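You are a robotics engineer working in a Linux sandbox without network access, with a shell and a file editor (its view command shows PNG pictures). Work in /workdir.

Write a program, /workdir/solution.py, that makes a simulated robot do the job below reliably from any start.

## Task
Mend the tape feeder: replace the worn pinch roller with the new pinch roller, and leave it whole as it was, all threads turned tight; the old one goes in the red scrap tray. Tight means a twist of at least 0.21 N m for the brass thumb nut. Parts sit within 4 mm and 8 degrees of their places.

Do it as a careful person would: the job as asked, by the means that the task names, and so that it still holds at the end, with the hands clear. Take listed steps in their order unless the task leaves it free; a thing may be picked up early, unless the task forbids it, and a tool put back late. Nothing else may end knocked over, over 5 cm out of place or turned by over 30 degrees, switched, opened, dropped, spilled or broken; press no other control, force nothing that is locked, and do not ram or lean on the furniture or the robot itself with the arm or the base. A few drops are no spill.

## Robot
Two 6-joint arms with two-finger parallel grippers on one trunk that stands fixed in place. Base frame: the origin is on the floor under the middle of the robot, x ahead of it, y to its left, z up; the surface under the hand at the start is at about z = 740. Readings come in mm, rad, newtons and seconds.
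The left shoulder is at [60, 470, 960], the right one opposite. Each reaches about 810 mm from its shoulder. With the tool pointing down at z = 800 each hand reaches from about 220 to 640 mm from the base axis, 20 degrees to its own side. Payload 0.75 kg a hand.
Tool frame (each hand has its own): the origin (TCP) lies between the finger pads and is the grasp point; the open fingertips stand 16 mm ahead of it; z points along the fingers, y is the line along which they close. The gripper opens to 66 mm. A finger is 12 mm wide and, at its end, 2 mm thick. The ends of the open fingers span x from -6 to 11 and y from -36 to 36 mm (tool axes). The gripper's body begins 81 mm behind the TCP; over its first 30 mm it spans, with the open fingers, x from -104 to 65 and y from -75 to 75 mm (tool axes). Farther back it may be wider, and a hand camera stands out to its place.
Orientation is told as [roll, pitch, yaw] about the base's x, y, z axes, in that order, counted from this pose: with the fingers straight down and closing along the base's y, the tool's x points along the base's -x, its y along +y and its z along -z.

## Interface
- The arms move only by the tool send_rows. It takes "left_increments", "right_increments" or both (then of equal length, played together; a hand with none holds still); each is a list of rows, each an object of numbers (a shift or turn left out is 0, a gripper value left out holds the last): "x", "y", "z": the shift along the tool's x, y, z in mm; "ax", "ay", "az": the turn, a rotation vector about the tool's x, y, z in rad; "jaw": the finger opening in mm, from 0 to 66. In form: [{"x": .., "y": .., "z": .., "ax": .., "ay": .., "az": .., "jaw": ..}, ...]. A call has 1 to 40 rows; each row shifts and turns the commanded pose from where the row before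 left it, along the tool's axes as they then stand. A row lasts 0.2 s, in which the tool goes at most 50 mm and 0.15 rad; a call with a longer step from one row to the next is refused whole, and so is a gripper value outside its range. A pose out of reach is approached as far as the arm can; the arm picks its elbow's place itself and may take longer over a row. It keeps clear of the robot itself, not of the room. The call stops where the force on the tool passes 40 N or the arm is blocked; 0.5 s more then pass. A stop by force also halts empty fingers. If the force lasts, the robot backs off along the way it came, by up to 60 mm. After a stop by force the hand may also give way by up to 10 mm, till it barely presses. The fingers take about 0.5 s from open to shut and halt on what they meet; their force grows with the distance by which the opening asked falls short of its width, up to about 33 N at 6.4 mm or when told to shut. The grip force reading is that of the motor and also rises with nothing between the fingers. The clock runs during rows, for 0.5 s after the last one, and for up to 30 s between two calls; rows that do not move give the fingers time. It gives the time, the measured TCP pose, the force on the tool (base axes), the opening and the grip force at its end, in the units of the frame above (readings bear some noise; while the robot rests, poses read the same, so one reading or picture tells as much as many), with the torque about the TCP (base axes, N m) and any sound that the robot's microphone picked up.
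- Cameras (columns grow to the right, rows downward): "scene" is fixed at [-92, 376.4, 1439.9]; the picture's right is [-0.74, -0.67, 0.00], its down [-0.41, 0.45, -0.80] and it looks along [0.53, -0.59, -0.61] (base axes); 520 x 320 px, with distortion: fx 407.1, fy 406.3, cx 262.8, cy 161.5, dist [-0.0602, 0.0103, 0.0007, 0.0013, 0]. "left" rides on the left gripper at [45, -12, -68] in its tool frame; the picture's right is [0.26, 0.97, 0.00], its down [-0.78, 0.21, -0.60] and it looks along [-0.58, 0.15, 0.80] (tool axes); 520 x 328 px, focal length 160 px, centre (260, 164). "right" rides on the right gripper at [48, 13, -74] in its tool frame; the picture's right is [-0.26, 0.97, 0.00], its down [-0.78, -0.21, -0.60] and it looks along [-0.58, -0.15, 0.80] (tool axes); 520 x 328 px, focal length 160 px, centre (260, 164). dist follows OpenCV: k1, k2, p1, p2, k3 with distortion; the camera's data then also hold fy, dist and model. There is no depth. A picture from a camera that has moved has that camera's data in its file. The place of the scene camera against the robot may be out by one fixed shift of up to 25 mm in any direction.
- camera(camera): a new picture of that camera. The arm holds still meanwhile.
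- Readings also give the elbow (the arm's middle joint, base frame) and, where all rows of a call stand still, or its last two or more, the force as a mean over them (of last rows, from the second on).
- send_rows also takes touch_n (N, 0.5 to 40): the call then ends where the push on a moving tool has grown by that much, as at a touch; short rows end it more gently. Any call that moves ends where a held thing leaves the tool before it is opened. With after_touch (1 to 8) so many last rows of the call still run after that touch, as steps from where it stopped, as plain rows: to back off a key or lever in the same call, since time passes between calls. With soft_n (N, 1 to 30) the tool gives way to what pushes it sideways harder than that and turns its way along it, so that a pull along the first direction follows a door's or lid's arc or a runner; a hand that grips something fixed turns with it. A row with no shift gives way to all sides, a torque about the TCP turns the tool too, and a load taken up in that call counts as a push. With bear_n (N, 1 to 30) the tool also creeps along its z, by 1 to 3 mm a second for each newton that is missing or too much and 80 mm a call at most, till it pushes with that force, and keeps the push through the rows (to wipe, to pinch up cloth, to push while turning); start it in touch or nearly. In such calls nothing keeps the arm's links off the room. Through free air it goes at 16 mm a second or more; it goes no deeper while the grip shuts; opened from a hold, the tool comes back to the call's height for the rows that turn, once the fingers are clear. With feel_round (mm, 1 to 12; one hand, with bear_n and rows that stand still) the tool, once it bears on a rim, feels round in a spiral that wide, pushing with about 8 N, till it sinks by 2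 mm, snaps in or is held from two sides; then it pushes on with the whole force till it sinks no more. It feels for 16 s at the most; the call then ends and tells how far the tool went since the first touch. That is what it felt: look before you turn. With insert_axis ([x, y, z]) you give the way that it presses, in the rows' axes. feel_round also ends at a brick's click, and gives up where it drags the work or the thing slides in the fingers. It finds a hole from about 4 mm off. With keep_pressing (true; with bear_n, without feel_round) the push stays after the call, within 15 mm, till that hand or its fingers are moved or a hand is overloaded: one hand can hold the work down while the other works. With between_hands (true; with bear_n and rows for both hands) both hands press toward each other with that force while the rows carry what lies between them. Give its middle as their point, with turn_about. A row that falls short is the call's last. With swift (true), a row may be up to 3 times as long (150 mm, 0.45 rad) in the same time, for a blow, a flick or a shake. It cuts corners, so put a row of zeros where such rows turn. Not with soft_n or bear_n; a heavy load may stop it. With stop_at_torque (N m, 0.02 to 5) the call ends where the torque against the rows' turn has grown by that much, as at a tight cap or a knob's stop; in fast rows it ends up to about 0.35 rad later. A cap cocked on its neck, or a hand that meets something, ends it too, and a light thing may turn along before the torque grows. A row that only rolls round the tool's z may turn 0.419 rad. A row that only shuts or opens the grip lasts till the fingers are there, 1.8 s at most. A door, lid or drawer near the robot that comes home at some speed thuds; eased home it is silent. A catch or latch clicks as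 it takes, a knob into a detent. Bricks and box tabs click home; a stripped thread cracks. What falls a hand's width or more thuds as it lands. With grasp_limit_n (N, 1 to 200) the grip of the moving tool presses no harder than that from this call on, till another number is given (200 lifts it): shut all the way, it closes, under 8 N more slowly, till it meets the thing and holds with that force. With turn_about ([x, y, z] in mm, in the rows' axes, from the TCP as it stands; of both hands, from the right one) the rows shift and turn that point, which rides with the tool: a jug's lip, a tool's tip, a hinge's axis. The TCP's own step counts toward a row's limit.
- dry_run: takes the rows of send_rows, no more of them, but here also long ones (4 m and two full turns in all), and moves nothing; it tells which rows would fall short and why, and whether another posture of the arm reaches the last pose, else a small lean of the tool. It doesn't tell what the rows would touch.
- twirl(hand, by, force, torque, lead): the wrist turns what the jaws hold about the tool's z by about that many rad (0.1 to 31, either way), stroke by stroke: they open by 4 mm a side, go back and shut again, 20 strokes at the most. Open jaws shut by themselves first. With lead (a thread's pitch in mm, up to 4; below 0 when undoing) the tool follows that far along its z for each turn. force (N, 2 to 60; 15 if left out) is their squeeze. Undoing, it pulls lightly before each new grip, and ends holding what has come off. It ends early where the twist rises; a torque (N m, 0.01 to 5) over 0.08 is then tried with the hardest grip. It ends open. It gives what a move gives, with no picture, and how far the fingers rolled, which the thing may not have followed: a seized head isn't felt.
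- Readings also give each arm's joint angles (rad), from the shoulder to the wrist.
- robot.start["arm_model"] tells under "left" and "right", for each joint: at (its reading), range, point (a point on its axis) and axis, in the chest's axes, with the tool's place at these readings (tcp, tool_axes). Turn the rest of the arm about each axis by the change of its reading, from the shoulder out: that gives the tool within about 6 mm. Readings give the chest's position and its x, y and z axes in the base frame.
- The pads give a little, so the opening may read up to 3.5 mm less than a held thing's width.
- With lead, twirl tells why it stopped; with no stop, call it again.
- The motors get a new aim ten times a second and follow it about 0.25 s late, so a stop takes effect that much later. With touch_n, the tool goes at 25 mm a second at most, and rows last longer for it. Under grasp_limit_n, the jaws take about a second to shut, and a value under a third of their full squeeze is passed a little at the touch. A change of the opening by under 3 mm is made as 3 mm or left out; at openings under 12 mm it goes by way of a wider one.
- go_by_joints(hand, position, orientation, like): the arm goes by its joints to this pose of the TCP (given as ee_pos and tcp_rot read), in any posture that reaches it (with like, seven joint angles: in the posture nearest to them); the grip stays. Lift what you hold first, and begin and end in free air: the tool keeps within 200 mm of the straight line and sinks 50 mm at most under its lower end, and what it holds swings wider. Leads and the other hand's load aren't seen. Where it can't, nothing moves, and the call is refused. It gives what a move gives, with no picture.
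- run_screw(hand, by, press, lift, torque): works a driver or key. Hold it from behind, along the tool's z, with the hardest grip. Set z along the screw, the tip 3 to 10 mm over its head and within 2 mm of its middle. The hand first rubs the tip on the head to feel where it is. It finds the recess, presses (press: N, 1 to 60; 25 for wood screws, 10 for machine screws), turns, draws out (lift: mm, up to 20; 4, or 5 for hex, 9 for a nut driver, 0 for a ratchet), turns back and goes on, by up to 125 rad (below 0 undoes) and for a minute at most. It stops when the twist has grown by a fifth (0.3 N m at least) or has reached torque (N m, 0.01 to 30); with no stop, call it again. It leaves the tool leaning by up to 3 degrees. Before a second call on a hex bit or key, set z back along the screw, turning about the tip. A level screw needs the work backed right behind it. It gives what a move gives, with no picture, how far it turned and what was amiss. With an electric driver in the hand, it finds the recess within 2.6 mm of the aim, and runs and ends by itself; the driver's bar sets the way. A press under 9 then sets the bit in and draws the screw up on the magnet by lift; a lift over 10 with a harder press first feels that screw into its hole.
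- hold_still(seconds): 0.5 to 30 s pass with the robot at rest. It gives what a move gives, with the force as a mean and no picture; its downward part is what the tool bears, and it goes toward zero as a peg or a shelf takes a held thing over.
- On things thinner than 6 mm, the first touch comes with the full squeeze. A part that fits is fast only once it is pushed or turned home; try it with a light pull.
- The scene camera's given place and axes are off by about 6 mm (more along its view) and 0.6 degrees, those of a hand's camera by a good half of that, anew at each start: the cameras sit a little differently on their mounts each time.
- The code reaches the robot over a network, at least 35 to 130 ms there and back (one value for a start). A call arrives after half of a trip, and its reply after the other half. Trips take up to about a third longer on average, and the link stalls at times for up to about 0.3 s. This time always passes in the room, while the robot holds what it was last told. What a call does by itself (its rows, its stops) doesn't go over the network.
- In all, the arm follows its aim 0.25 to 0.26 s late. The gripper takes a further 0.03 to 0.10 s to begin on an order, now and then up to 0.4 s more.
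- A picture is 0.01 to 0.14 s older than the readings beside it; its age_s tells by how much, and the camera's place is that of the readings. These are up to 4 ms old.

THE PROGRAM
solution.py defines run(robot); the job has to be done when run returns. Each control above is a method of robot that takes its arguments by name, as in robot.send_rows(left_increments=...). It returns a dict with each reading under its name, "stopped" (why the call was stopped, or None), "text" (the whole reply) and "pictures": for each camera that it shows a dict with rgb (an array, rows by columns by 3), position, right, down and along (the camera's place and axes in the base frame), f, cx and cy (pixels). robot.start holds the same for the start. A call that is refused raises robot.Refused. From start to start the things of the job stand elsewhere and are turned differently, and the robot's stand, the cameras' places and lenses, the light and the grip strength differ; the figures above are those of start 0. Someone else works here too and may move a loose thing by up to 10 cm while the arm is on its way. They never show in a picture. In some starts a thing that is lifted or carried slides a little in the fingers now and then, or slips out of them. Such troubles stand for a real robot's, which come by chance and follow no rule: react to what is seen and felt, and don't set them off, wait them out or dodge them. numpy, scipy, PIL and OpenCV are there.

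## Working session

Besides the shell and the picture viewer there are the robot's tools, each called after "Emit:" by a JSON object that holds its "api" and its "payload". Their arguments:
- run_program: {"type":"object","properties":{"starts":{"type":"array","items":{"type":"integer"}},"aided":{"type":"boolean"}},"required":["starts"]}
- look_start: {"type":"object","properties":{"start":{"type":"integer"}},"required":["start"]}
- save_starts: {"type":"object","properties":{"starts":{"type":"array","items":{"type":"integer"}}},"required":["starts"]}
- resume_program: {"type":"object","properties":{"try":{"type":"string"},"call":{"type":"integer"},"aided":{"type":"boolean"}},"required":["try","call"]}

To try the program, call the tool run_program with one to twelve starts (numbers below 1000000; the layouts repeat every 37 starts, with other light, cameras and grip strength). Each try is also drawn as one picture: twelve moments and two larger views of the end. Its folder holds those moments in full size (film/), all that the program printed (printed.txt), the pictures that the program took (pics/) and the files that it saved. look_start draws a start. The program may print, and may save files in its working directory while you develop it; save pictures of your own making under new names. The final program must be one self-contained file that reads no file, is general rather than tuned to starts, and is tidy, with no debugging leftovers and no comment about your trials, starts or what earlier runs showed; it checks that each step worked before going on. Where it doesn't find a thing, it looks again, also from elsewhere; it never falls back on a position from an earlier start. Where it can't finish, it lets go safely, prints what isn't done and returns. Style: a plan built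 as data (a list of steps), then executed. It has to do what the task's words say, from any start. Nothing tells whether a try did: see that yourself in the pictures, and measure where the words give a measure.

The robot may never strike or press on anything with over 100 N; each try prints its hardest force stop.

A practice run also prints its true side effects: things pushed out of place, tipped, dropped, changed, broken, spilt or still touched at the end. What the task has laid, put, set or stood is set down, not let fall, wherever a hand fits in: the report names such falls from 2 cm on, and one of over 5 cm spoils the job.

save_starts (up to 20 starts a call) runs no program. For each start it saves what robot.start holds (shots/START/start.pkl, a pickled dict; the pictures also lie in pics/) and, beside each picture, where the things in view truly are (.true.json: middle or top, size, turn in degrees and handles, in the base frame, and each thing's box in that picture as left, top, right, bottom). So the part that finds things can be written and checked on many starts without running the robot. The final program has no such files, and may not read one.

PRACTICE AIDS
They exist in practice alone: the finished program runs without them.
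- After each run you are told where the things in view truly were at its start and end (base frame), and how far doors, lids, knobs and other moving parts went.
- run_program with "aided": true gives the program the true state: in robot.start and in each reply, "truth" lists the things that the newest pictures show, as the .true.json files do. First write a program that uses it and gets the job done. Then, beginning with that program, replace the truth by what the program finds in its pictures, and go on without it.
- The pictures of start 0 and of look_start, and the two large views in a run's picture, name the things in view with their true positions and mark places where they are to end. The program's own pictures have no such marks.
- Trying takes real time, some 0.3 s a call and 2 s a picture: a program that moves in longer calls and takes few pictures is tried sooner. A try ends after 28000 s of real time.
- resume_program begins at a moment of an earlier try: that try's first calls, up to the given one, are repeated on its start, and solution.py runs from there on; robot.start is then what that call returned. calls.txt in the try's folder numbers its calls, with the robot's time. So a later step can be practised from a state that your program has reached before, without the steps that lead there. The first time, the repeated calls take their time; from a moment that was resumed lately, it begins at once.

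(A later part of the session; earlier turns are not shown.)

```bash
cd /workdir; cat dev/lg.py dev/mont.py; ls runs/012_start16; sed -n '/nut1 on/,$p' runs/012_start16/out.txt | cut -c1-220 | head -150
```

```text
import sys,glob,pickle,numpy as np,cv2
np.set_printoptions(suppress=True,linewidth=200,precision=2)
exec(''.join(open(f).read() for f in sorted(glob.glob('/workdir/src/[a-h]_*.py'))))
sys.path.insert(0,'/workdir/dev'); from mont import montage
def load(run): return pickle.load(open(glob.glob(f'/workdir/runs/{run}/log.pkl' if '_' in run else f'/workdir/runs/{run}_*/log.pkl')[0],'rb'))
class Stub:
    def __init__(s,L): s.start=L[0][2]
def shot(L,k,after=True):
    """cell and view at picture k"""
    idx=[i for i,e in enumerate(L) if e[0]=='camera'][k]; cell=Cell(Stub(L))
    cell.state=[e[2] for e in L[:idx] if 'left_ee_pos' in e[2]][-1]
    st=L[min(idx+1,len(L)-1) if after else idx][3]; cell.calibration.x=st['x'].copy(); cell.fitted=set(st['fitted'])
    if 'P' in st: cell.calibration.P=st['P'].copy()
    cell.robot.camera=lambda camera:L[idx][2]; n=L[idx][1]['camera']
    v=cell.hands[n].look() if n!='scene' else View(L[idx][2]['pictures'][n]); v.truth=L[idx][2].get('truth'); v.call=idx
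    return cell,v
def canvas(v,k=3,gamma=.7): return cv2.resize((255*(v.rgb/255.)**gamma).astype(np.uint8),None,fx=k,fy=k,interpolation=cv2.INTER_CUBIC)
def over(im,v,model,T,col=(255,0,255),outline=False):
    k=im.shape[1]/v.rgb.shape[1]; i=model.visible(inv(T)[:3,3],outline)
    for u in v.project(carry(T,model.points[i])):
        if abs(u).max()<2000: cv2.circle(im,tuple(np.round(((u+.5)*k-.5)*8).astype(int)),7,col,-1,cv2.LINE_AA,3)
    return im
def crop(im,x0,x1,y0,y1):
    k=im.shape[1]/520; return im[int(y0*k):int(y1*k),int(x0*k):int(x1*k)]
import sys,pickle,cv2,numpy as np
def montage(ims,cols=3,out='/workdir/v/a.png',scale=1):
    ims=[cv2.resize(i,None,fx=scale,fy=scale,interpolation=cv2.INTER_CUBIC) if scale!=1 else i for i in ims]
    H=max(i.shape[0] for i in ims);W=max(i.shape[1] for i in ims)
    ims=[np.pad(i,((0,H-i.shape[0]),(0,W-i.shape[1]),(0,0))) for i in ims]
    while len(ims)%cols: ims.append(np.zeros_like(ims[0]))
    cv2.imwrite(out,np.vstack([np.hstack(ims[i:i+cols]) for i in range(0,len(ims),cols)])[:,:,::-1])
def pics(run):
    import glob
    L=pickle.load(open(glob.glob(f'/workdir/runs/{run}/log.pkl' if '_' in run else f'/workdir/runs/{run}_*/log.pkl')[0],'rb')); out=[]; last=None
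    for e in L:
        r=e[2]
        if 'left_ee_pos' in r: last=r
        if e[0]=='camera':
            for c,p in r['pictures'].items(): out.append((c,p,last,r.get('truth')))
    return out
if __name__=='__main__':
    P=pics(sys.argv[1]); idx=eval(sys.argv[2]) if len(sys.argv)>2 else range(len(P))
    ims=[]
    for i in idx:
        im=P[i][1]['rgb'].copy(); cv2.putText(im,str(i),(3,14),0,0.5,(255,255,0),1); ims.append(im)
    montage(ims,cols=int(sys.argv[3]) if len(sys.argv)>3 else 3,scale=float(sys.argv[4]) if len(sys.argv)>4 else 1); print(len(P))
calls.txt
film
film.png
log.pkl
out.txt
pics
printed.txt
solution.py
==== MARK nut1 on call 271 t 426.5
  travel r t 431.5 inF [407.2 -71.9 324.3] miss [-2.9  1.4  4.3] [ 1.3 -1.5 -0.1] lag [  6 -13  -1 -13  12  14] q6 0.01 F [5.4, 1.4, 2.4] [0.1, -0.19, 0.04] jaw 45.3 0.0
  travel l t 435.3 inF [-196.7   28.5   83.7] miss [ 0.4 -3.2  4.4] [-0.5 -0.7  0.1] lag [ 1 16  2 -1 -2 -7] q6 0.39 F [1.9, -2.0, 3.5] [0.12, 0.17, -0.01] jaw 45.5 0.0
  [pic 42 call 274 left]
     truth [344.0, -7.0, 794.0] -86.0 [('new pinch', [2.1, 0.9, 66.0], 94.0, 0), ('pressure ', [-1.0, 0.1, 86.0], -86.0, 0), ('brass thu', [-199.5, 29.0, 6.0], -83.0, 0), ('brass thu', [198.3, -45.9, 6.0], -156.0, 0), ('
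     fit 2 share 0.86 [ 0.1 -0.1 -0.2] [-0.2  0.3 -0.2]
  [pic 43 call 276 left]
     truth [344.0, -7.0, 794.0] -86.0 [('new pinch', [2.1, 0.9, 66.0], 94.0, 0), ('pressure ', [-1.0, 0.1, 86.0], -86.0, 0), ('brass thu', [-199.5, 29.0, 6.0], -83.0, 0), ('brass thu', [198.3, -45.9, 6.0], -156.0, 0), ('
     fit 2 share 0.95 [-0.   0.1 -0.3] [-0.3  0.3 -0.6]
  settle l t 438.8 inF [-200.5   28.    24.9] miss [-0.3  0.6  1.2] [ 0.1  0.1 -0.3] lag [ -2  14 -13  -3   5  -3] q6 0.36 F [-6.1, 6.2, 2.2] [-0.2, -0.13, 0.05] jaw 45.5 0.0
  settle l t 442.9 inF [-199.5   27.7   19.7] miss [-0.5 -0.4  1. ] [-0.  -0.1 -0.2] lag [  4  16 -13  -5  10  -8] q6 0.37 F [-5.9, 6.9, 1.3] [-0.19, -0.13, 0.04] jaw 45.5 0.0
  lift True l t 447.0 inF [-199.8   27.3   25.9] miss [0. 0. 0.] [0. 0. 0.] lag [  1  14 -14  -2  11  -4] q6 0.37 F [-5.2, 4.6, 0.3] [-0.14, -0.17, 0.01] jaw 26.9 33.5
  [pic 44 call 286 left]
     truth [344.0, -7.0, 794.0] -86.0 [('new pinch', [2.1, 0.9, 66.0], 94.0, 0), ('pressure ', [-1.0, 0.1, 86.0], -86.0, 0), ('brass thu', [-199.5, 29.0, 13.0], -83.0, 0), ('brass thu', [198.3, -45.9, 6.0], -156.0, 0), (
     fit 2 share 0.92 [ 0.6 -0.2  0.1] [-0.2 -0.6  0. ]
     grip True [-0.9 -0.2 14.2] z axis [ 0.01  0.   -1.  ]
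  travel l t 450.7 inF [-73.2  -0.3 161.2] miss [-0.6  2.4 -1.9] [0.6 0.1 0.2] lag [  4  15 -19  -1   6 -13] q6 -0.51 F [-5.5, 9.0, -2.4] [-0.17, -0.08, 0.02] jaw 26.9 33.2
  [pic 45 call 288 left]
     truth [344.0, -7.0, 794.0] -86.0 [('new pinch', [2.1, 0.9, 66.0], 94.0, 0), ('pressure ', [-1.0, 0.1, 86.0], -86.0, 0), ('brass thu', [-72.2, 0.0, 148.0], -147.0, 1), ('brass thu', [198.3, -45.9, 6.0], -156.0, 0), (
     fit 2 share 0.93 [ 0.4  0.2 -0.7] [ 0.5 -0.1 -0. ]
     grip True [-1.2 -0.  14.8] z axis [ 0.01 -0.01 -1.  ]
     fit 19 share 0.61 [ 0.6  0.3 -0. ] [-0.2 -0.6 -0. ]
  settle l t 453.0 inF [-71.8  -0.1 134. ] miss [-0.3  0.8 -1.9] [0.1 0.2 0.1] lag [-1 14 -2  6  4 -8] q6 -0.52 F [-0.1, -1.9, 3.5] [0.14, 0.03, 0.01] jaw 26.9 32.9
  [pic 46 call 290 left]
     truth [344.0, -7.0, 794.0] -86.0 [('new pinch', [2.1, 0.9, 66.0], 94.0, 0), ('pressure ', [-1.0, 0.1, 86.0], -86.0, 0), ('brass thu', [-71.2, -0.0, 120.0], -147.0, 1), ('brass thu', [198.3, -45.9, 6.0], -156.0, 0), 
     fit 2 share 0.92 [ 0.1 -0.  -0. ] [ 0.2 -0.2  0.1]
     grip True [-1.3 -0.1 14.9] z axis [ 0.01 -0.01 -1.  ]
     fit 19 share 0.63 [ 0.5 -0.5 -0.7] [-0.3 -0.2  0. ]
  settle l t 461.1 inF [-70.4   0.5 131.6] miss [ 0.4 -0.6  0.2] [ 0.1 -0.4 -0.1] lag [  0  12   0   5   2 -11] q6 -0.52 F [-0.6, -1.2, 1.4] [0.07, 0.11, 0.07] jaw 26.9 32.6
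      step l t 461.9 inF [-70.6  -0.1 130. ] miss [-0.2 -0.5  0.2] [ 0.2 -0.1  0. ] lag [ -3  11   4   6  -2 -14] q6 -0.52 F [-0.6, -2.0, 2.5] [0.21, 0.04, -0.02] jaw 26.9 33.4
      step l t 462.7 inF [-70.8  -0.2 128.8] miss [-0.4 -0.4  0.8] [ 0.2  0.1 -0.1] lag [ -2   9   5   4  -6 -11] q6 -0.52 F [-0.2, -0.9, 1.9] [0.22, 0.08, 0.03] jaw 26.9 32.6
      step l t 463.5 inF [-70.3   0.2 127. ] miss [ 0.1 -0.7  0.8] [ 0.2 -0.1 -0.1] lag [ -2  10   6   6  -5 -12] q6 -0.52 F [1.6, -1.6, 4.3] [0.25, 0.14, 0.0] jaw 26.9 32.7
      step l t 464.3 inF [-70.6   0.2 125.8] miss [-0.  -0.4  1.4] [ 0.2 -0.1 -0.1] lag [ -2  10   5   6  -5 -11] q6 -0.52 F [1.8, -2.3, 3.0] [0.25, 0.09, -0.02] jaw 26.9 32.9
      step l t 465.1 inF [-71.3  -0.2 122.3] miss [-0.4  0.2 -0.4] [ 0.3  0.1 -0. ] lag [ -2  10   3   4  -4 -11] q6 -0.52 F [0.8, -1.5, 7.2] [0.16, 0.08, 0.03] jaw 26.9 33.4
      step l t 465.9 inF [-71.3  -0.1 122.3] miss [-0.3  0.2  1.4] [ 0.3  0.1 -0. ] lag [ -2  10   4   5  -8 -12] q6 -0.52 F [0.6, -1.4, 8.6] [0.22, 0.07, 0.04] jaw 26.9 33.2
  lower l t 465.9 inF [-71.3  -0.1 122.3] miss [-0.3  0.2  1.4] [ 0.3  0.1 -0. ] lag [ -2  10   4   5  -8 -12] q6 -0.52 F [0.6, -1.4, 8.6] [0.22, 0.07, 0.04] jaw 26.9 33.2
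  [pic 47 call 307 left]
     truth [344.0, -7.0, 794.0] -86.0 [('new pinch', [2.1, 0.9, 66.0], 94.0, 0), ('pressure ', [-1.0, 0.1, 86.0], -86.0, 0), ('brass thu', [-70.2, -0.1, 109.0], -146.0, 0), ('brass thu', [198.3, -45.9, 6.0], -156.0, 0), 
     fit 21 share 0.64 [-0.1  0.3 -0.3] [-0.1 -0.   0.1]
     fit 2 share 0.86 [ 0.1 -0.1 -0.6] [ 0.1 -0.2 -0.2]
seen [-69.92  -0.12 108.37]
==== MARK nut1 screw call 307 t 468.9
  travel l t 470.5 inF [-70.    0.5 174.4] miss [0.5 0.  2.1] [-0.1 -0.2 -0. ] lag [  3 -25 -15   3   7   3] q6 0.00 F [-0.8, 1.5, -5.1] [-0.13, -0.14, -0.04] jaw 45.1 0.1
  [pic 48 call 309 left]
     truth [344.0, -7.0, 794.0] -86.0 [('new pinch', [2.1, 0.9, 66.0], 94.0, 0), ('pressure ', [-1.0, 0.1, 86.0], -86.0, 0), ('brass thu', [-70.2, -0.1, 109.0], -146.0, 0), ('brass thu', [198.3, -45.9, 6.0], -156.0, 0), 
     fit 21 share 0.67 [-0.7 -0.1  0.8] [-0.2  0.  -0. ]
  [pic 49 call 311 left]
     truth [344.0, -7.0, 794.0] -86.0 [('new pinch', [2.1, 0.9, 66.0], 94.0, 0), ('pressure ', [-1.0, 0.1, 86.0], -86.0, 0), ('brass thu', [-70.2, -0.1, 109.0], -146.0, 0), ('brass thu', [198.3, -45.9, 6.0], -156.0, 0), 
     fit 21 share 0.71 [ 0.5 -1.6 -0.6] [-0.1  0.1  0. ]
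  settle l t 478.0 inF [-70.   -0.6 121.3] miss [-0.6 -0.1 -0.5] [ 0.  -0.1 -0.4] lag [  1  16 -18   6  10  -7] q6 2.87 F [-5.1, 8.5, -0.2] [-0.02, -0.08, -0.03] jaw 45.1 0.1
  [pic 50 call 314 left]
     truth [344.0, -7.0, 794.0] -86.0 [('new pinch', [2.1, 0.9, 66.0], 94.0, 0), ('pressure ', [-1.0, 0.1, 86.0], -86.0, 0), ('brass thu', [-70.2, -0.1, 109.0], -146.0, 0), ('brass thu', [198.3, -45.9, 6.0], -156.0, 0), 
     fit 2 share 0.90 [-0.4 -0.4 -0. ] [ 0.3 -0.  -0.4]
seen [-70.43  -0.43 108.97]
  roll 5.74 False l t 482.7 inF [-70.9   0.4 120.7] miss [0. 0. 0.] [0. 0. 0.] lag [  4  -8 -10   3   5 -15] q6 -2.86 F [3.7, -3.0, -0.6] [0.32, -0.01, 0.03] jaw 26.2 32.9
turns 0.9114701581223718
  roll -5.74 False l t 487.1 inF [-70.8   0.1 121. ] miss [0. 0. 0.] [0. 0. 0.] lag [  1  -5 -11   2   7  12] q6 2.87 F [2.5, -1.7, -1.3] [0.11, 0.01, -0.02] jaw 40.2 0.1
  settle l t 488.1 inF [-69.8  -0.2 119.8] miss [-0.2 -0.2 -1.1] [-0.   0.1  0.6] lag [  3  14 -18   0   9  -5] q6 2.88 F [-5.4, 9.0, -2.0] [-0.13, -0.16, 0.0] jaw 40.2 0.1
  [pic 51 call 318 left]
     truth [344.0, -7.0, 794.0] -86.0 [('new pinch', [2.0, -0.1, 66.0], 94.0, 0), ('pressure ', [-1.0, 0.1, 86.0], -86.0, 0), ('brass thu', [-70.2, -1.1, 108.0], -115.0, 0), ('brass thu', [198.3, -45.9, 6.0], -156.0, 0),
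     fit 2 share 0.91 [ 0.2 -1.   0.2] [ 0.2 -0.2 -0.4]
seen [-69.81  -0.99 108.3 ]
  roll 5.74 False l t 492.8 inF [-70.4   0.8 119.4] miss [0. 0. 0.] [0. 0. 0.] lag [  2  -8 -10   7   6 -21] q6 -2.85 F [1.2, -0.3, -1.7] [0.2, 0.08, 0.05] jaw 26.2 33.6
turns 1.8224833595723486
  roll -5.74 False l t 497.0 inF [-70.5  -0.1 119.9] miss [0. 0. 0.] [0. 0. 0.] lag [  1  -6 -10   0   3   5] q6 2.89 F [-0.3, 1.1, -0.8] [0.08, 0.05, 0.0] jaw 40.2 0.1
  settle l t 502.4 inF [-69.3  -0.  121. ] miss [ 0.  -0.7  1. ] [-0.1 -0.1 -0.1] lag [ -1 -25 -17   0   3  -6] q6 2.87 F [-0.7, -0.8, -3.0] [0.17, 0.18, 0.05] jaw 40.2 0.1
  [pic 52 call 327 left]
     truth [344.0, -7.0, 794.0] -86.0 [('new pinch', [2.0, -0.1, 66.0], 94.0, 0), ('pressure ', [-1.0, 0.1, 86.0], -86.0, 0), ('brass thu', [-70.2, -1.1, 107.0], -83.0, 0), ('brass thu', [198.3, -45.9, 6.0], -156.0, 0), 
     fit 2 share 0.90 [-0.4 -1.   0.1] [ 0.2  0.1 -0.5]
seen [-70.37  -1.01 107.28]
  [call 328 send_rows] stopped in row 7 (left hand): the torque grew by the amount asked; the commanded pose is now the measured one ['stopped in row 7 (left hand): the torque grew by the amount asked; the commanded pose
  roll 5.74 True l t 505.2 inF [-70.3  -2.3 121.5] miss [0. 0. 0.] [0. 0. 0.] lag [0 0 0 0 0 0] q6 1.44 F [-0.9, -0.6, 0.2] [-0.01, 0.07, -0.07] jaw 26.2 33.2
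turns 2.05003808516019
  roll 1.44 False l t 507.8 inF [-69.2  -2.3 124.3] miss [0. 0. 0.] [0. 0. 0.] lag [  1  -5   1  -2  -4 -20] q6 0.01 F [1.2, -1.2, -0.4] [0.16, 0.12, 0.01] jaw 40.2 0.1
  settle l t 513.7 inF [-70.1   0.2 120.1] miss [ 0.2  0.1 -0.1] [ 0.2 -0.1 -0.1] lag [ 3 12 10  1 -4 -8] q6 0.00 F [2.4, -2.8, 2.4] [0.17, 0.21, 0.01] jaw 40.2 0.1
  [pic 53 call 337 left]
     truth [344.0, -7.0, 794.0] -86.0 [('new pinch', [1.0, -0.1, 66.0], 94.0, 0), ('pressure ', [-1.0, 0.1, 86.0], -86.0, 0), ('brass thu', [-70.2, -1.1, 107.0], -165.0, 0), ('brass thu', [198.3, -45.9, 6.0], -156.0, 0),
  roll 0.03 False l t 515.8 inF [-70.3   0.1 119.8] miss [0. 0. 0.] [0. 0. 0.] lag [ 2 -8 -1  1  2 -7] q6 -0.02 F [-0.7, 1.4, 0.1] [0.0, -0.25, 0.0] jaw 26.5 33.6
  roll 0.03 False l t 516.6 inF [-70.3   0.1 119.8] miss [0. 0. 0.] [0. 0. 0.] lag [ 2 -7 -2 -1  2 -8] q6 -0.05 F [-1.0, 0.7, -0.3] [-0.01, -0.29, 0.0] jaw 26.5 33.2
  roll 0.03 False l t 517.4 inF [-70.2   0.1 119.8] miss [0. 0. 0.] [0. 0. 0.] lag [  2  -7  -2  -1   3 -16] q6 -0.08 F [3.2, -4.8, 1.6] [0.33, 0.08, 0.04] jaw 26.5 32.7
  roll 0.03 False l t 518.2 inF [-70.2   0.1 119.8] miss [0. 0. 0.] [0. 0. 0.] lag [  2  -8   0   0   1 -11] q6 -0.11 F [-0.6, 1.5, -1.1] [-0.01, -0.32, 0.04] jaw 26.5 33.2
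  roll 0.03 False l t 519.2 inF [-70.2   0.  119.9] miss [0. 0. 0.] [0. 0. 0.] lag [  1  -8  -1   0   2 -10] q6 -0.14 F [0.1, 1.5, 0.3] [-0.14, -0.13, -0.01] jaw 26.5 32.9
  roll 0.03 False l t 520.0 inF [-70.2   0.  119.8] miss [0. 0. 0.] [0. 0. 0.] lag [ 2 -7 -1 -2  2 -5] q6 -0.18 F [-0.5, 1.2, -0.4] [0.03, -0.23, 0.0] jaw 26.5 33.1
  roll 0.03 False l t 520.8 inF [-70.2   0.  119.8] miss [0. 0. 0.] [0. 0. 0.] lag [  2  -8  -1   0   2 -17] q6 -0.19 F [3.0, -5.3, 0.9] [0.27, 0.11, 0.08] jaw 26.5 33.1
  roll 0.03 False l t 521.5 inF [-70.2  -0.1 119.8] miss [0. 0. 0.] [0. 0. 0.] lag [  2  -7  -2  -1   3 -14] q6 -0.23 F [2.6, -3.1, 0.1] [0.23, 0.11, 0.07] jaw 26.5 32.9
  roll 0.03 False l t 522.3 inF [-70.3  -0.2 119.9] miss [0. 0. 0.] [0. 0. 0.] lag [  2  -7  -1  -1   1 -12] q6 -0.26 F [-2.9, 5.0, -2.9] [-0.31, -0.23, 0.06] jaw 26.5 33.1
  roll 0.03 False l t 523.1 inF [-70.2  -0.1 119.8] miss [0. 0. 0.] [0. 0. 0.] lag [  2  -8  -1  -1   1 -13] q6 -0.29 F [3.4, -5.2, -0.1] [0.29, 0.11, 0.06] jaw 26.5 32.6
  roll 0.03 False l t 523.9 inF [-70.2  -0.2 119.8] miss [0. 0. 0.] [0. 0. 0.] lag [ 2 -7 -2 -2  2 -9] q6 -0.32 F [-2.1, 1.6, -1.1] [-0.04, -0.31, 0.02] jaw 26.5 33.2
  roll 0.03 False l t 524.7 inF [-70.2  -0.2 119.8] miss [0. 0. 0.] [0. 0. 0.] lag [  1  -8   0   1   1 -15] q6 -0.35 F [-0.7, 2.3, -0.1] [-0.28, 0.09, 0.05] jaw 26.5 32.8
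  roll 0.03 False l t 525.5 inF [-70.2  -0.2 119.8] miss [0. 0. 0.] [0. 0. 0.] lag [ 2 -8 -1 -2  1 -7] q6 -0.38 F [-0.7, 0.7, 0.1] [0.0, -0.22, 0.04] jaw 26.5 32.9
  roll 0.03 False l t 526.3 inF [-70.2  -0.2 119.8] miss [0. 0. 0.] [0. 0. 0.] lag [  2  -8  -1  -2   1 -12] q6 -0.41 F [2.6, -5.4, 1.3] [0.31, 0.06, 0.06] jaw 26.5 33.0
  roll 0.03 False l t 527.0 inF [-70.2  -0.3 119.8] miss [0. 0. 0.] [0. 0. 0.] lag [ 1 -7 -2 -1  3 -6] q6 -0.45 F [-1.2, 1.3, -0.5] [-0.03, -0.37, 0.02] jaw 26.5 33.4
  roll 0.03 False l t 527.9 inF [-70.2  -0.3 119.8] miss [0. 0. 0.] [0. 0. 0.] lag [  0  -7  -2   2   3 -16] q6 -0.47 F [-0.9, 2.7, 0.6] [-0.19, -0.07, 0.03] jaw 26.5 33.3
  roll 0.03 False l t 528.7 inF [-70.2  -0.3 119.8] miss [0. 0. 0.] [0. 0. 0.] lag [ 1 -7 -3 -1  4 -9] q6 -0.50 F [4.3, -7.0, 4.5] [0.22, 0.13, 0.06] jaw 26.5 33.6
  roll 0.03 False l t 529.7 inF [-70.2  -0.4 120. ] miss [0. 0. 0.] [0. 0. 0.] lag [  1  -7  -1   0   1 -11] q6 -0.53 F [-3.7, 5.1, -2.6] [-0.29, -0.25, 0.04] jaw 26.5 33.4
  roll 0.03 False l t 530.5 inF [-70.2  -0.3 119.9] miss [0. 0. 0.] [0. 0. 0.] lag [  1  -7  -2  -1   2 -12] q6 -0.56 F [2.6, -5.0, 1.1] [0.23, 0.13, 0.06] jaw 26.5 32.9
  roll 0.03 False l t 531.2 inF [-70.2  -0.3 119.9] miss [0. 0. 0.] [0. 0. 0.] lag [ 1 -7 -1  0  2 -8] q6 -0.59 F [-0.5, 1.7, -0.9] [-0.03, -0.35, 0.0] jaw 26.5 33.0
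  roll 0.03 False l t 532.2 inF [-70.1  -0.4 119.9] miss [0. 0. 0.] [0. 0. 0.] lag [  0  -7  -2   2   3 -12] q6 -0.62 F [-1.6, 1.6, 0.3] [-0.21, -0.11, 0.05] jaw 26.5 33.4
  roll 0.03 False l t 533.0 inF [-70.2  -0.4 119.9] miss [0. 0. 0.] [0. 0. 0.] lag [ 1 -7 -2 -1  2 -7] q6 -0.65 F [-1.4, 0.6, -0.4] [-0.03, -0.34, 0.02] jaw 26.5 32.8
  roll 0.03 False l t 533.8 inF [-70.2  -0.3 119.9] miss [0. 0. 0.] [0. 0. 0.] lag [  1  -7  -2  -1   3 -16] q6 -0.68 F [3.8, -4.3, 1.7] [0.25, 0.01, 0.1] jaw 26.5 32.9
  roll 0.03 False l t 534.6 inF [-70.1  -0.4 119.9] miss [0. 0. 0.] [0. 0. 0.] lag [ 1 -8 -1  0  1 -8] q6 -0.71 F [-2.3, 1.8, 0.2] [-0.12, -0.42, 0.0] jaw 26.5 32.9
  roll 0.03 False l t 535.4 inF [-70.2  -0.4 119.9] miss [0. 0. 0.] [0. 0. 0.] lag [  1  -7  -2   0   2 -15] q6 -0.74 F [4.8, -7.8, 4.6] [0.25, 0.09, 0.06] jaw 26.5 32.6
  roll 0.03 False l t 536.2 inF [-70.2  -0.5 119.9] miss [0. 0. 0.] [0. 0. 0.] lag [  1  -6  -4  -2   4 -15] q6 -0.77 F [-3.3, 2.6, -1.1] [-0.29, -0.29, 0.04] jaw 26.5 33.1
  roll 0.03 False l t 537.0 inF [-70.2  -0.5 119.9] miss [0. 0. 0.] [0. 0. 0.] lag [ 1 -7 -3 -1  3 -9] q6 -0.80 F [-0.6, 0.9, 0.9] [-0.04, -0.22, 0.03] jaw 26.5 32.9
  roll 0.03 False l t 537.8 inF [-70.2  -0.5 119.8] miss [0. 0. 0.] [0. 0. 0.] lag [  1  -7  -2   0   3 -15] q6 -0.83 F [3.7, -7.8, 1.9] [0.27, 0.04, 0.08] jaw 26.5 32.9
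  roll 0.03 False l t 538.6 inF [-70.3  -0.6 119.9] miss [0. 0. 0.] [0. 0. 0.] lag [  1  -6  -4  -1   4 -15] q6 -0.86 F [-2.2, 2.6, -1.1] [-0.26, -0.31, 0.05] jaw 26.5 32.9
  roll 0.03 False l t 539.4 inF [-70.2  -0.5 119.9] miss [0. 0. 0.] [0. 0. 0.] lag [  1  -7  -3   0   3 -15] q6 -0.89 F [3.3, -7.5, 4.0] [0.23, 0.12, 0.11] jaw 26.5 32.6
  [pic 54 call 369 left]
     truth [344.0, -7.0, 794.0] -86.0 [('new pinch', [1.0, -0.1, 66.0], 94.0, 0), ('pressure ', [-1.0, 0.1, 86.0], -86.0, 0), ('brass thu', [-70.2, -1.1, 107.0], 145.0, 0), ('brass thu', [198.3, -45.9, 6.0], -156.0, 0), 
  [pic 55 call 372 left]
     truth [344.0, -7.0, 794.0] -86.0 [('new pinch', [1.0, -0.1, 66.0], 94.0, 0), ('pressure ', [-1.0, 0.1, 86.0], -86.0, 0), ('brass thu', [-70.2, -1.1, 107.0], 145.0, 0), ('brass thu', [198.3, -45.9, 6.0], -156.0, 0), 
==== MARK nut2 on call 372 t 541.9
  travel l t 546.0 inF [-431.2  -15.8  321.7] miss [-4.2  1.2  1.7] [-1.  -0.4 -0.5] lag [ 14  -4  -3 -17   9  24] q6 -0.01 F [5.7, -2.1, 3.0] [-0.02, -0.21, 0.0] jaw 44.4 0.0
  travel r t 549.6 inF [196.2 -44.3  82.2] miss [0.7 2.5 2.2] [ 0.3 -0.1 -0.2] lag [ 2  6 15 -4 -7  6] q6 0.83 F [1.7, 0.6, 2.2] [-0.1, 0.09, 0.0] jaw 45.3 0.1
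  [pic 56 call 375 right]
     truth [344.0, -7.0, 794.0] -86.0 [('new pinch', [1.0, -0.1, 66.0], 94.0, 0), ('pressure ', [-1.0, 0.1, 86.0], -86.0, 0), ('brass thu', [-70.2, -1.1, 107.0], 145.0, 0), ('brass thu', [198.3, -45.9, 6.0], -156.0, 0), 
     fit 2 share 0.87 [0.  0.  0.3] [-0.4 -0.  -1.3]
  [pic 57 call 377 right]
     truth [344.0, -7.0, 794.0] -86.0 [('new pinch', [1.0, -0.1, 66.0], 94.0, 0), ('pressure ', [-1.0, 0.1, 86.0], -86.0, 0), ('brass thu', [-70.2, -1.1, 107.0], 145.0, 0), ('brass thu', [198.3, -45.9, 6.0], -156.0, 0), 
     fit 2 share 0.94 [-0.  -0.2  0. ] [-0.5  0.2 -0.2]
  settle r t 552.6 inF [198.2 -45.3  25.6] miss [-0.3  0.6  0.3] [ 0.2  0.  -0.3] lag [ -1   7   9 -10   2   8] q6 0.86 F [-0.6, -0.6, 0.5] [0.13, -0.07, -0.02] jaw 45.3 0.1
  settle r t 553.4 inF [199.2 -44.8  20.8] miss [ 0.3 -0.4  0.5] [-0.1 -0.1 -0.3] lag [-1  9  9 -4 -4  0] q6 0.87 F [0.7, 0.8, 3.2] [-0.15, 0.13, -0.01] jaw 45.3 0.1
  lift True r t 556.6 inF [198.1 -44.3  29.3] miss [0. 0. 0.] [0. 0. 0.] lag [ -3 -28   3   0   3  -5] q6 0.88 F [1.1, 0.0, -5.3] [0.11, -0.1, -0.03] jaw 26.9 33.4
  [pic 58 call 384 right]
     truth [344.0, -7.0, 794.0] -86.0 [('new pinch', [1.0, -0.1, 66.0], 94.0, 0), ('pressure ', [-1.0, 0.1, 86.0], -86.0, 0), ('brass thu', [-70.2, -1.1, 107.0], 145.0, 0), ('brass thu', [198.3, -45.9, 14.0], -156.0, 0),
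     fit 2 share 1.00 [ 0.1 -0.  -0.4] [-0.3 -0.7 -0.2]
     grip True [ 0.2 -0.  14.2] z axis [ 0.01  0.   -1.  ]
  travel r t 561.1 inF [ 69.9  -2.  160.4] miss [-2.  -0.4 -2.8] [ 0.   0.5 -0. ] lag [  4   7 -12  -2   6  -1] q6 -0.67 F [-6.4, -8.3, -1.8] [0.07, -0.14, 0.0] jaw 26.9 33.0
  [pic 59 call 386 right]
     truth [344.0, -7.0, 794.0] -86.0 [('new pinch', [1.0, -0.1, 66.0], 94.0, 0), ('pressure ', [-1.0, 0.1, 86.0], -86.0, 0), ('brass thu', [-70.2, -1.1, 107.0], 145.0, 0), ('brass thu', [70.0, -2.9, 146.0], -60.0, 1), (
     fit 2 share 0.89 [ 0.4 -0.1 -0.9] [-0.5  0.6 -0.1]
     grip True [-0.2 -0.2 15.1] z axis [-0.    0.01 -1.  ]
     fit 21 share 0.74 [-1.2  0.8 -0. ] [ 0.1 -0.2  0.2]
  settle r t 563.6 inF [ 69.7  -0.  136.7] miss [-0.1  0.5  0.6] [-0.  -0.3 -0. ] lag [ -5 -40  11  -2  -3   6] q6 -0.68 F [6.1, 8.8, -3.1] [-0.03, 0.1, -0.02] jaw 26.9 33.4
  [pic 60 call 389 right]
     truth [344.0, -7.0, 794.0] -86.0 [('new pinch', [1.0, -0.1, 66.0], 94.0, 0), ('pressure ', [-1.0, 0.1, 86.0], -86.0, 0), ('brass thu', [-70.2, -1.1, 107.0], 145.0, 0), ('brass thu', [69.2, 0.2, 122.0], -60.0, 1), ('
     fit 2 share 0.94 [ 0.   0.  -0.1] [-0.1  0.1 -0.1]
     grip True [-0.2 -0.1 15.2] z axis [-0.    0.01 -1.  ]
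     fit 21 share 0.76 [ 0.2  0.4 -0. ] [ 0.1 -0.1 -0.1]
  settle r t 564.9 inF [ 70.5  -0.2 131.3] miss [-0.2 -0.2 -0.4] [-0.1 -0.3 -0.2] lag [-6  7  5  6  1 -8] q6 -0.68 F [1.2, 1.0, 2.7] [-0.19, 0.07, 0.0] jaw 26.9 32.9
      step r t 565.9 inF [ 71.1  -0.1 128.3] miss [-0.1 -0.8 -1.3] [-0.1  0.2 -0.2] lag [-4  5 -7  3  2 -7] q6 -0.69 F [-5.1, -6.3, -0.1] [-0.06, -0.02, 0.0] jaw 26.9 32.9
      step r t 567.1 inF [ 69.7  -0.1 127.8] miss [-0.2  0.6 -0.1] [-0.1  0.2  0.4] lag [ 4  3 -1 -4 -5  1] q6 -0.70 F [-5.2, -8.2, -0.3] [0.04, -0.02, -0.04] jaw 26.9 32.6
      step r t 568.1 inF [ 70.1   1.1 128.5] miss [1.  0.3 2.3] [ 0.1 -0.3 -0. ] lag [ -6 -37   8   1  -1   5] q6 -0.69 F [6.3, 9.5, -2.2] [-0.16, 0.08, 0.01] jaw 26.9 33.5
      step r t 569.3 inF [ 70.5  -0.1 123.5] miss [-0.1 -0.2 -1. ] [-0.2  0.2 -0.6] lag [-6  3  9  4 -3 -3] q6 -0.68 F [-0.1, -0.7, 5.0] [-0.12, 0.01, -0.02] jaw 26.9 32.6
      step r t 570.5 inF [ 70.5  -0.2 123.6] miss [-0.2 -0.2  0.8] [ 0.2 -0.  -0.1] lag [ -5 -36   2   2   4  -5] q6 -0.69 F [7.4, 10.4, -2.2] [-0.23, 0.18, -0.03] jaw 26.9 33.0
      step r t 571.5 inF [ 70.5  -0.1 123.5] miss [-0.1 -0.2  2.4] [0.2 0.  0.1] lag [ 5 12 -6 -6  3 -2] q6 -0.70 F [-3.7, -7.1, 2.3] [0.05, 0.21, -0.07] jaw 26.9 33.8
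  lower r t 571.5 inF [ 70.5  -0.1 123.5] miss [-0.1 -0.2  2.4] [0.2 0.  0.1] lag [ 5 12 -6 -6  3 -2] q6 -0.70 F [-3.7, -7.1, 2.3] [0.05, 0.21, -0.07] jaw 26.9 33.8
  [pic 61 call 399 right]
     truth [344.0, -7.0, 794.0] -86.0 [('new pinch', [2.0, -0.1, 66.0], 94.0, 0), ('pressure ', [-1.0, 0.1, 86.0], -86.0, 0), ('brass thu', [-70.2, -1.1, 107.0], 145.0, 0), ('brass thu', [69.2, 0.2, 109.0], -60.0, 0), ('
     fit 23 share 0.74 [-0.  -0.  -0.1] [0.2 0.1 0. ]
```

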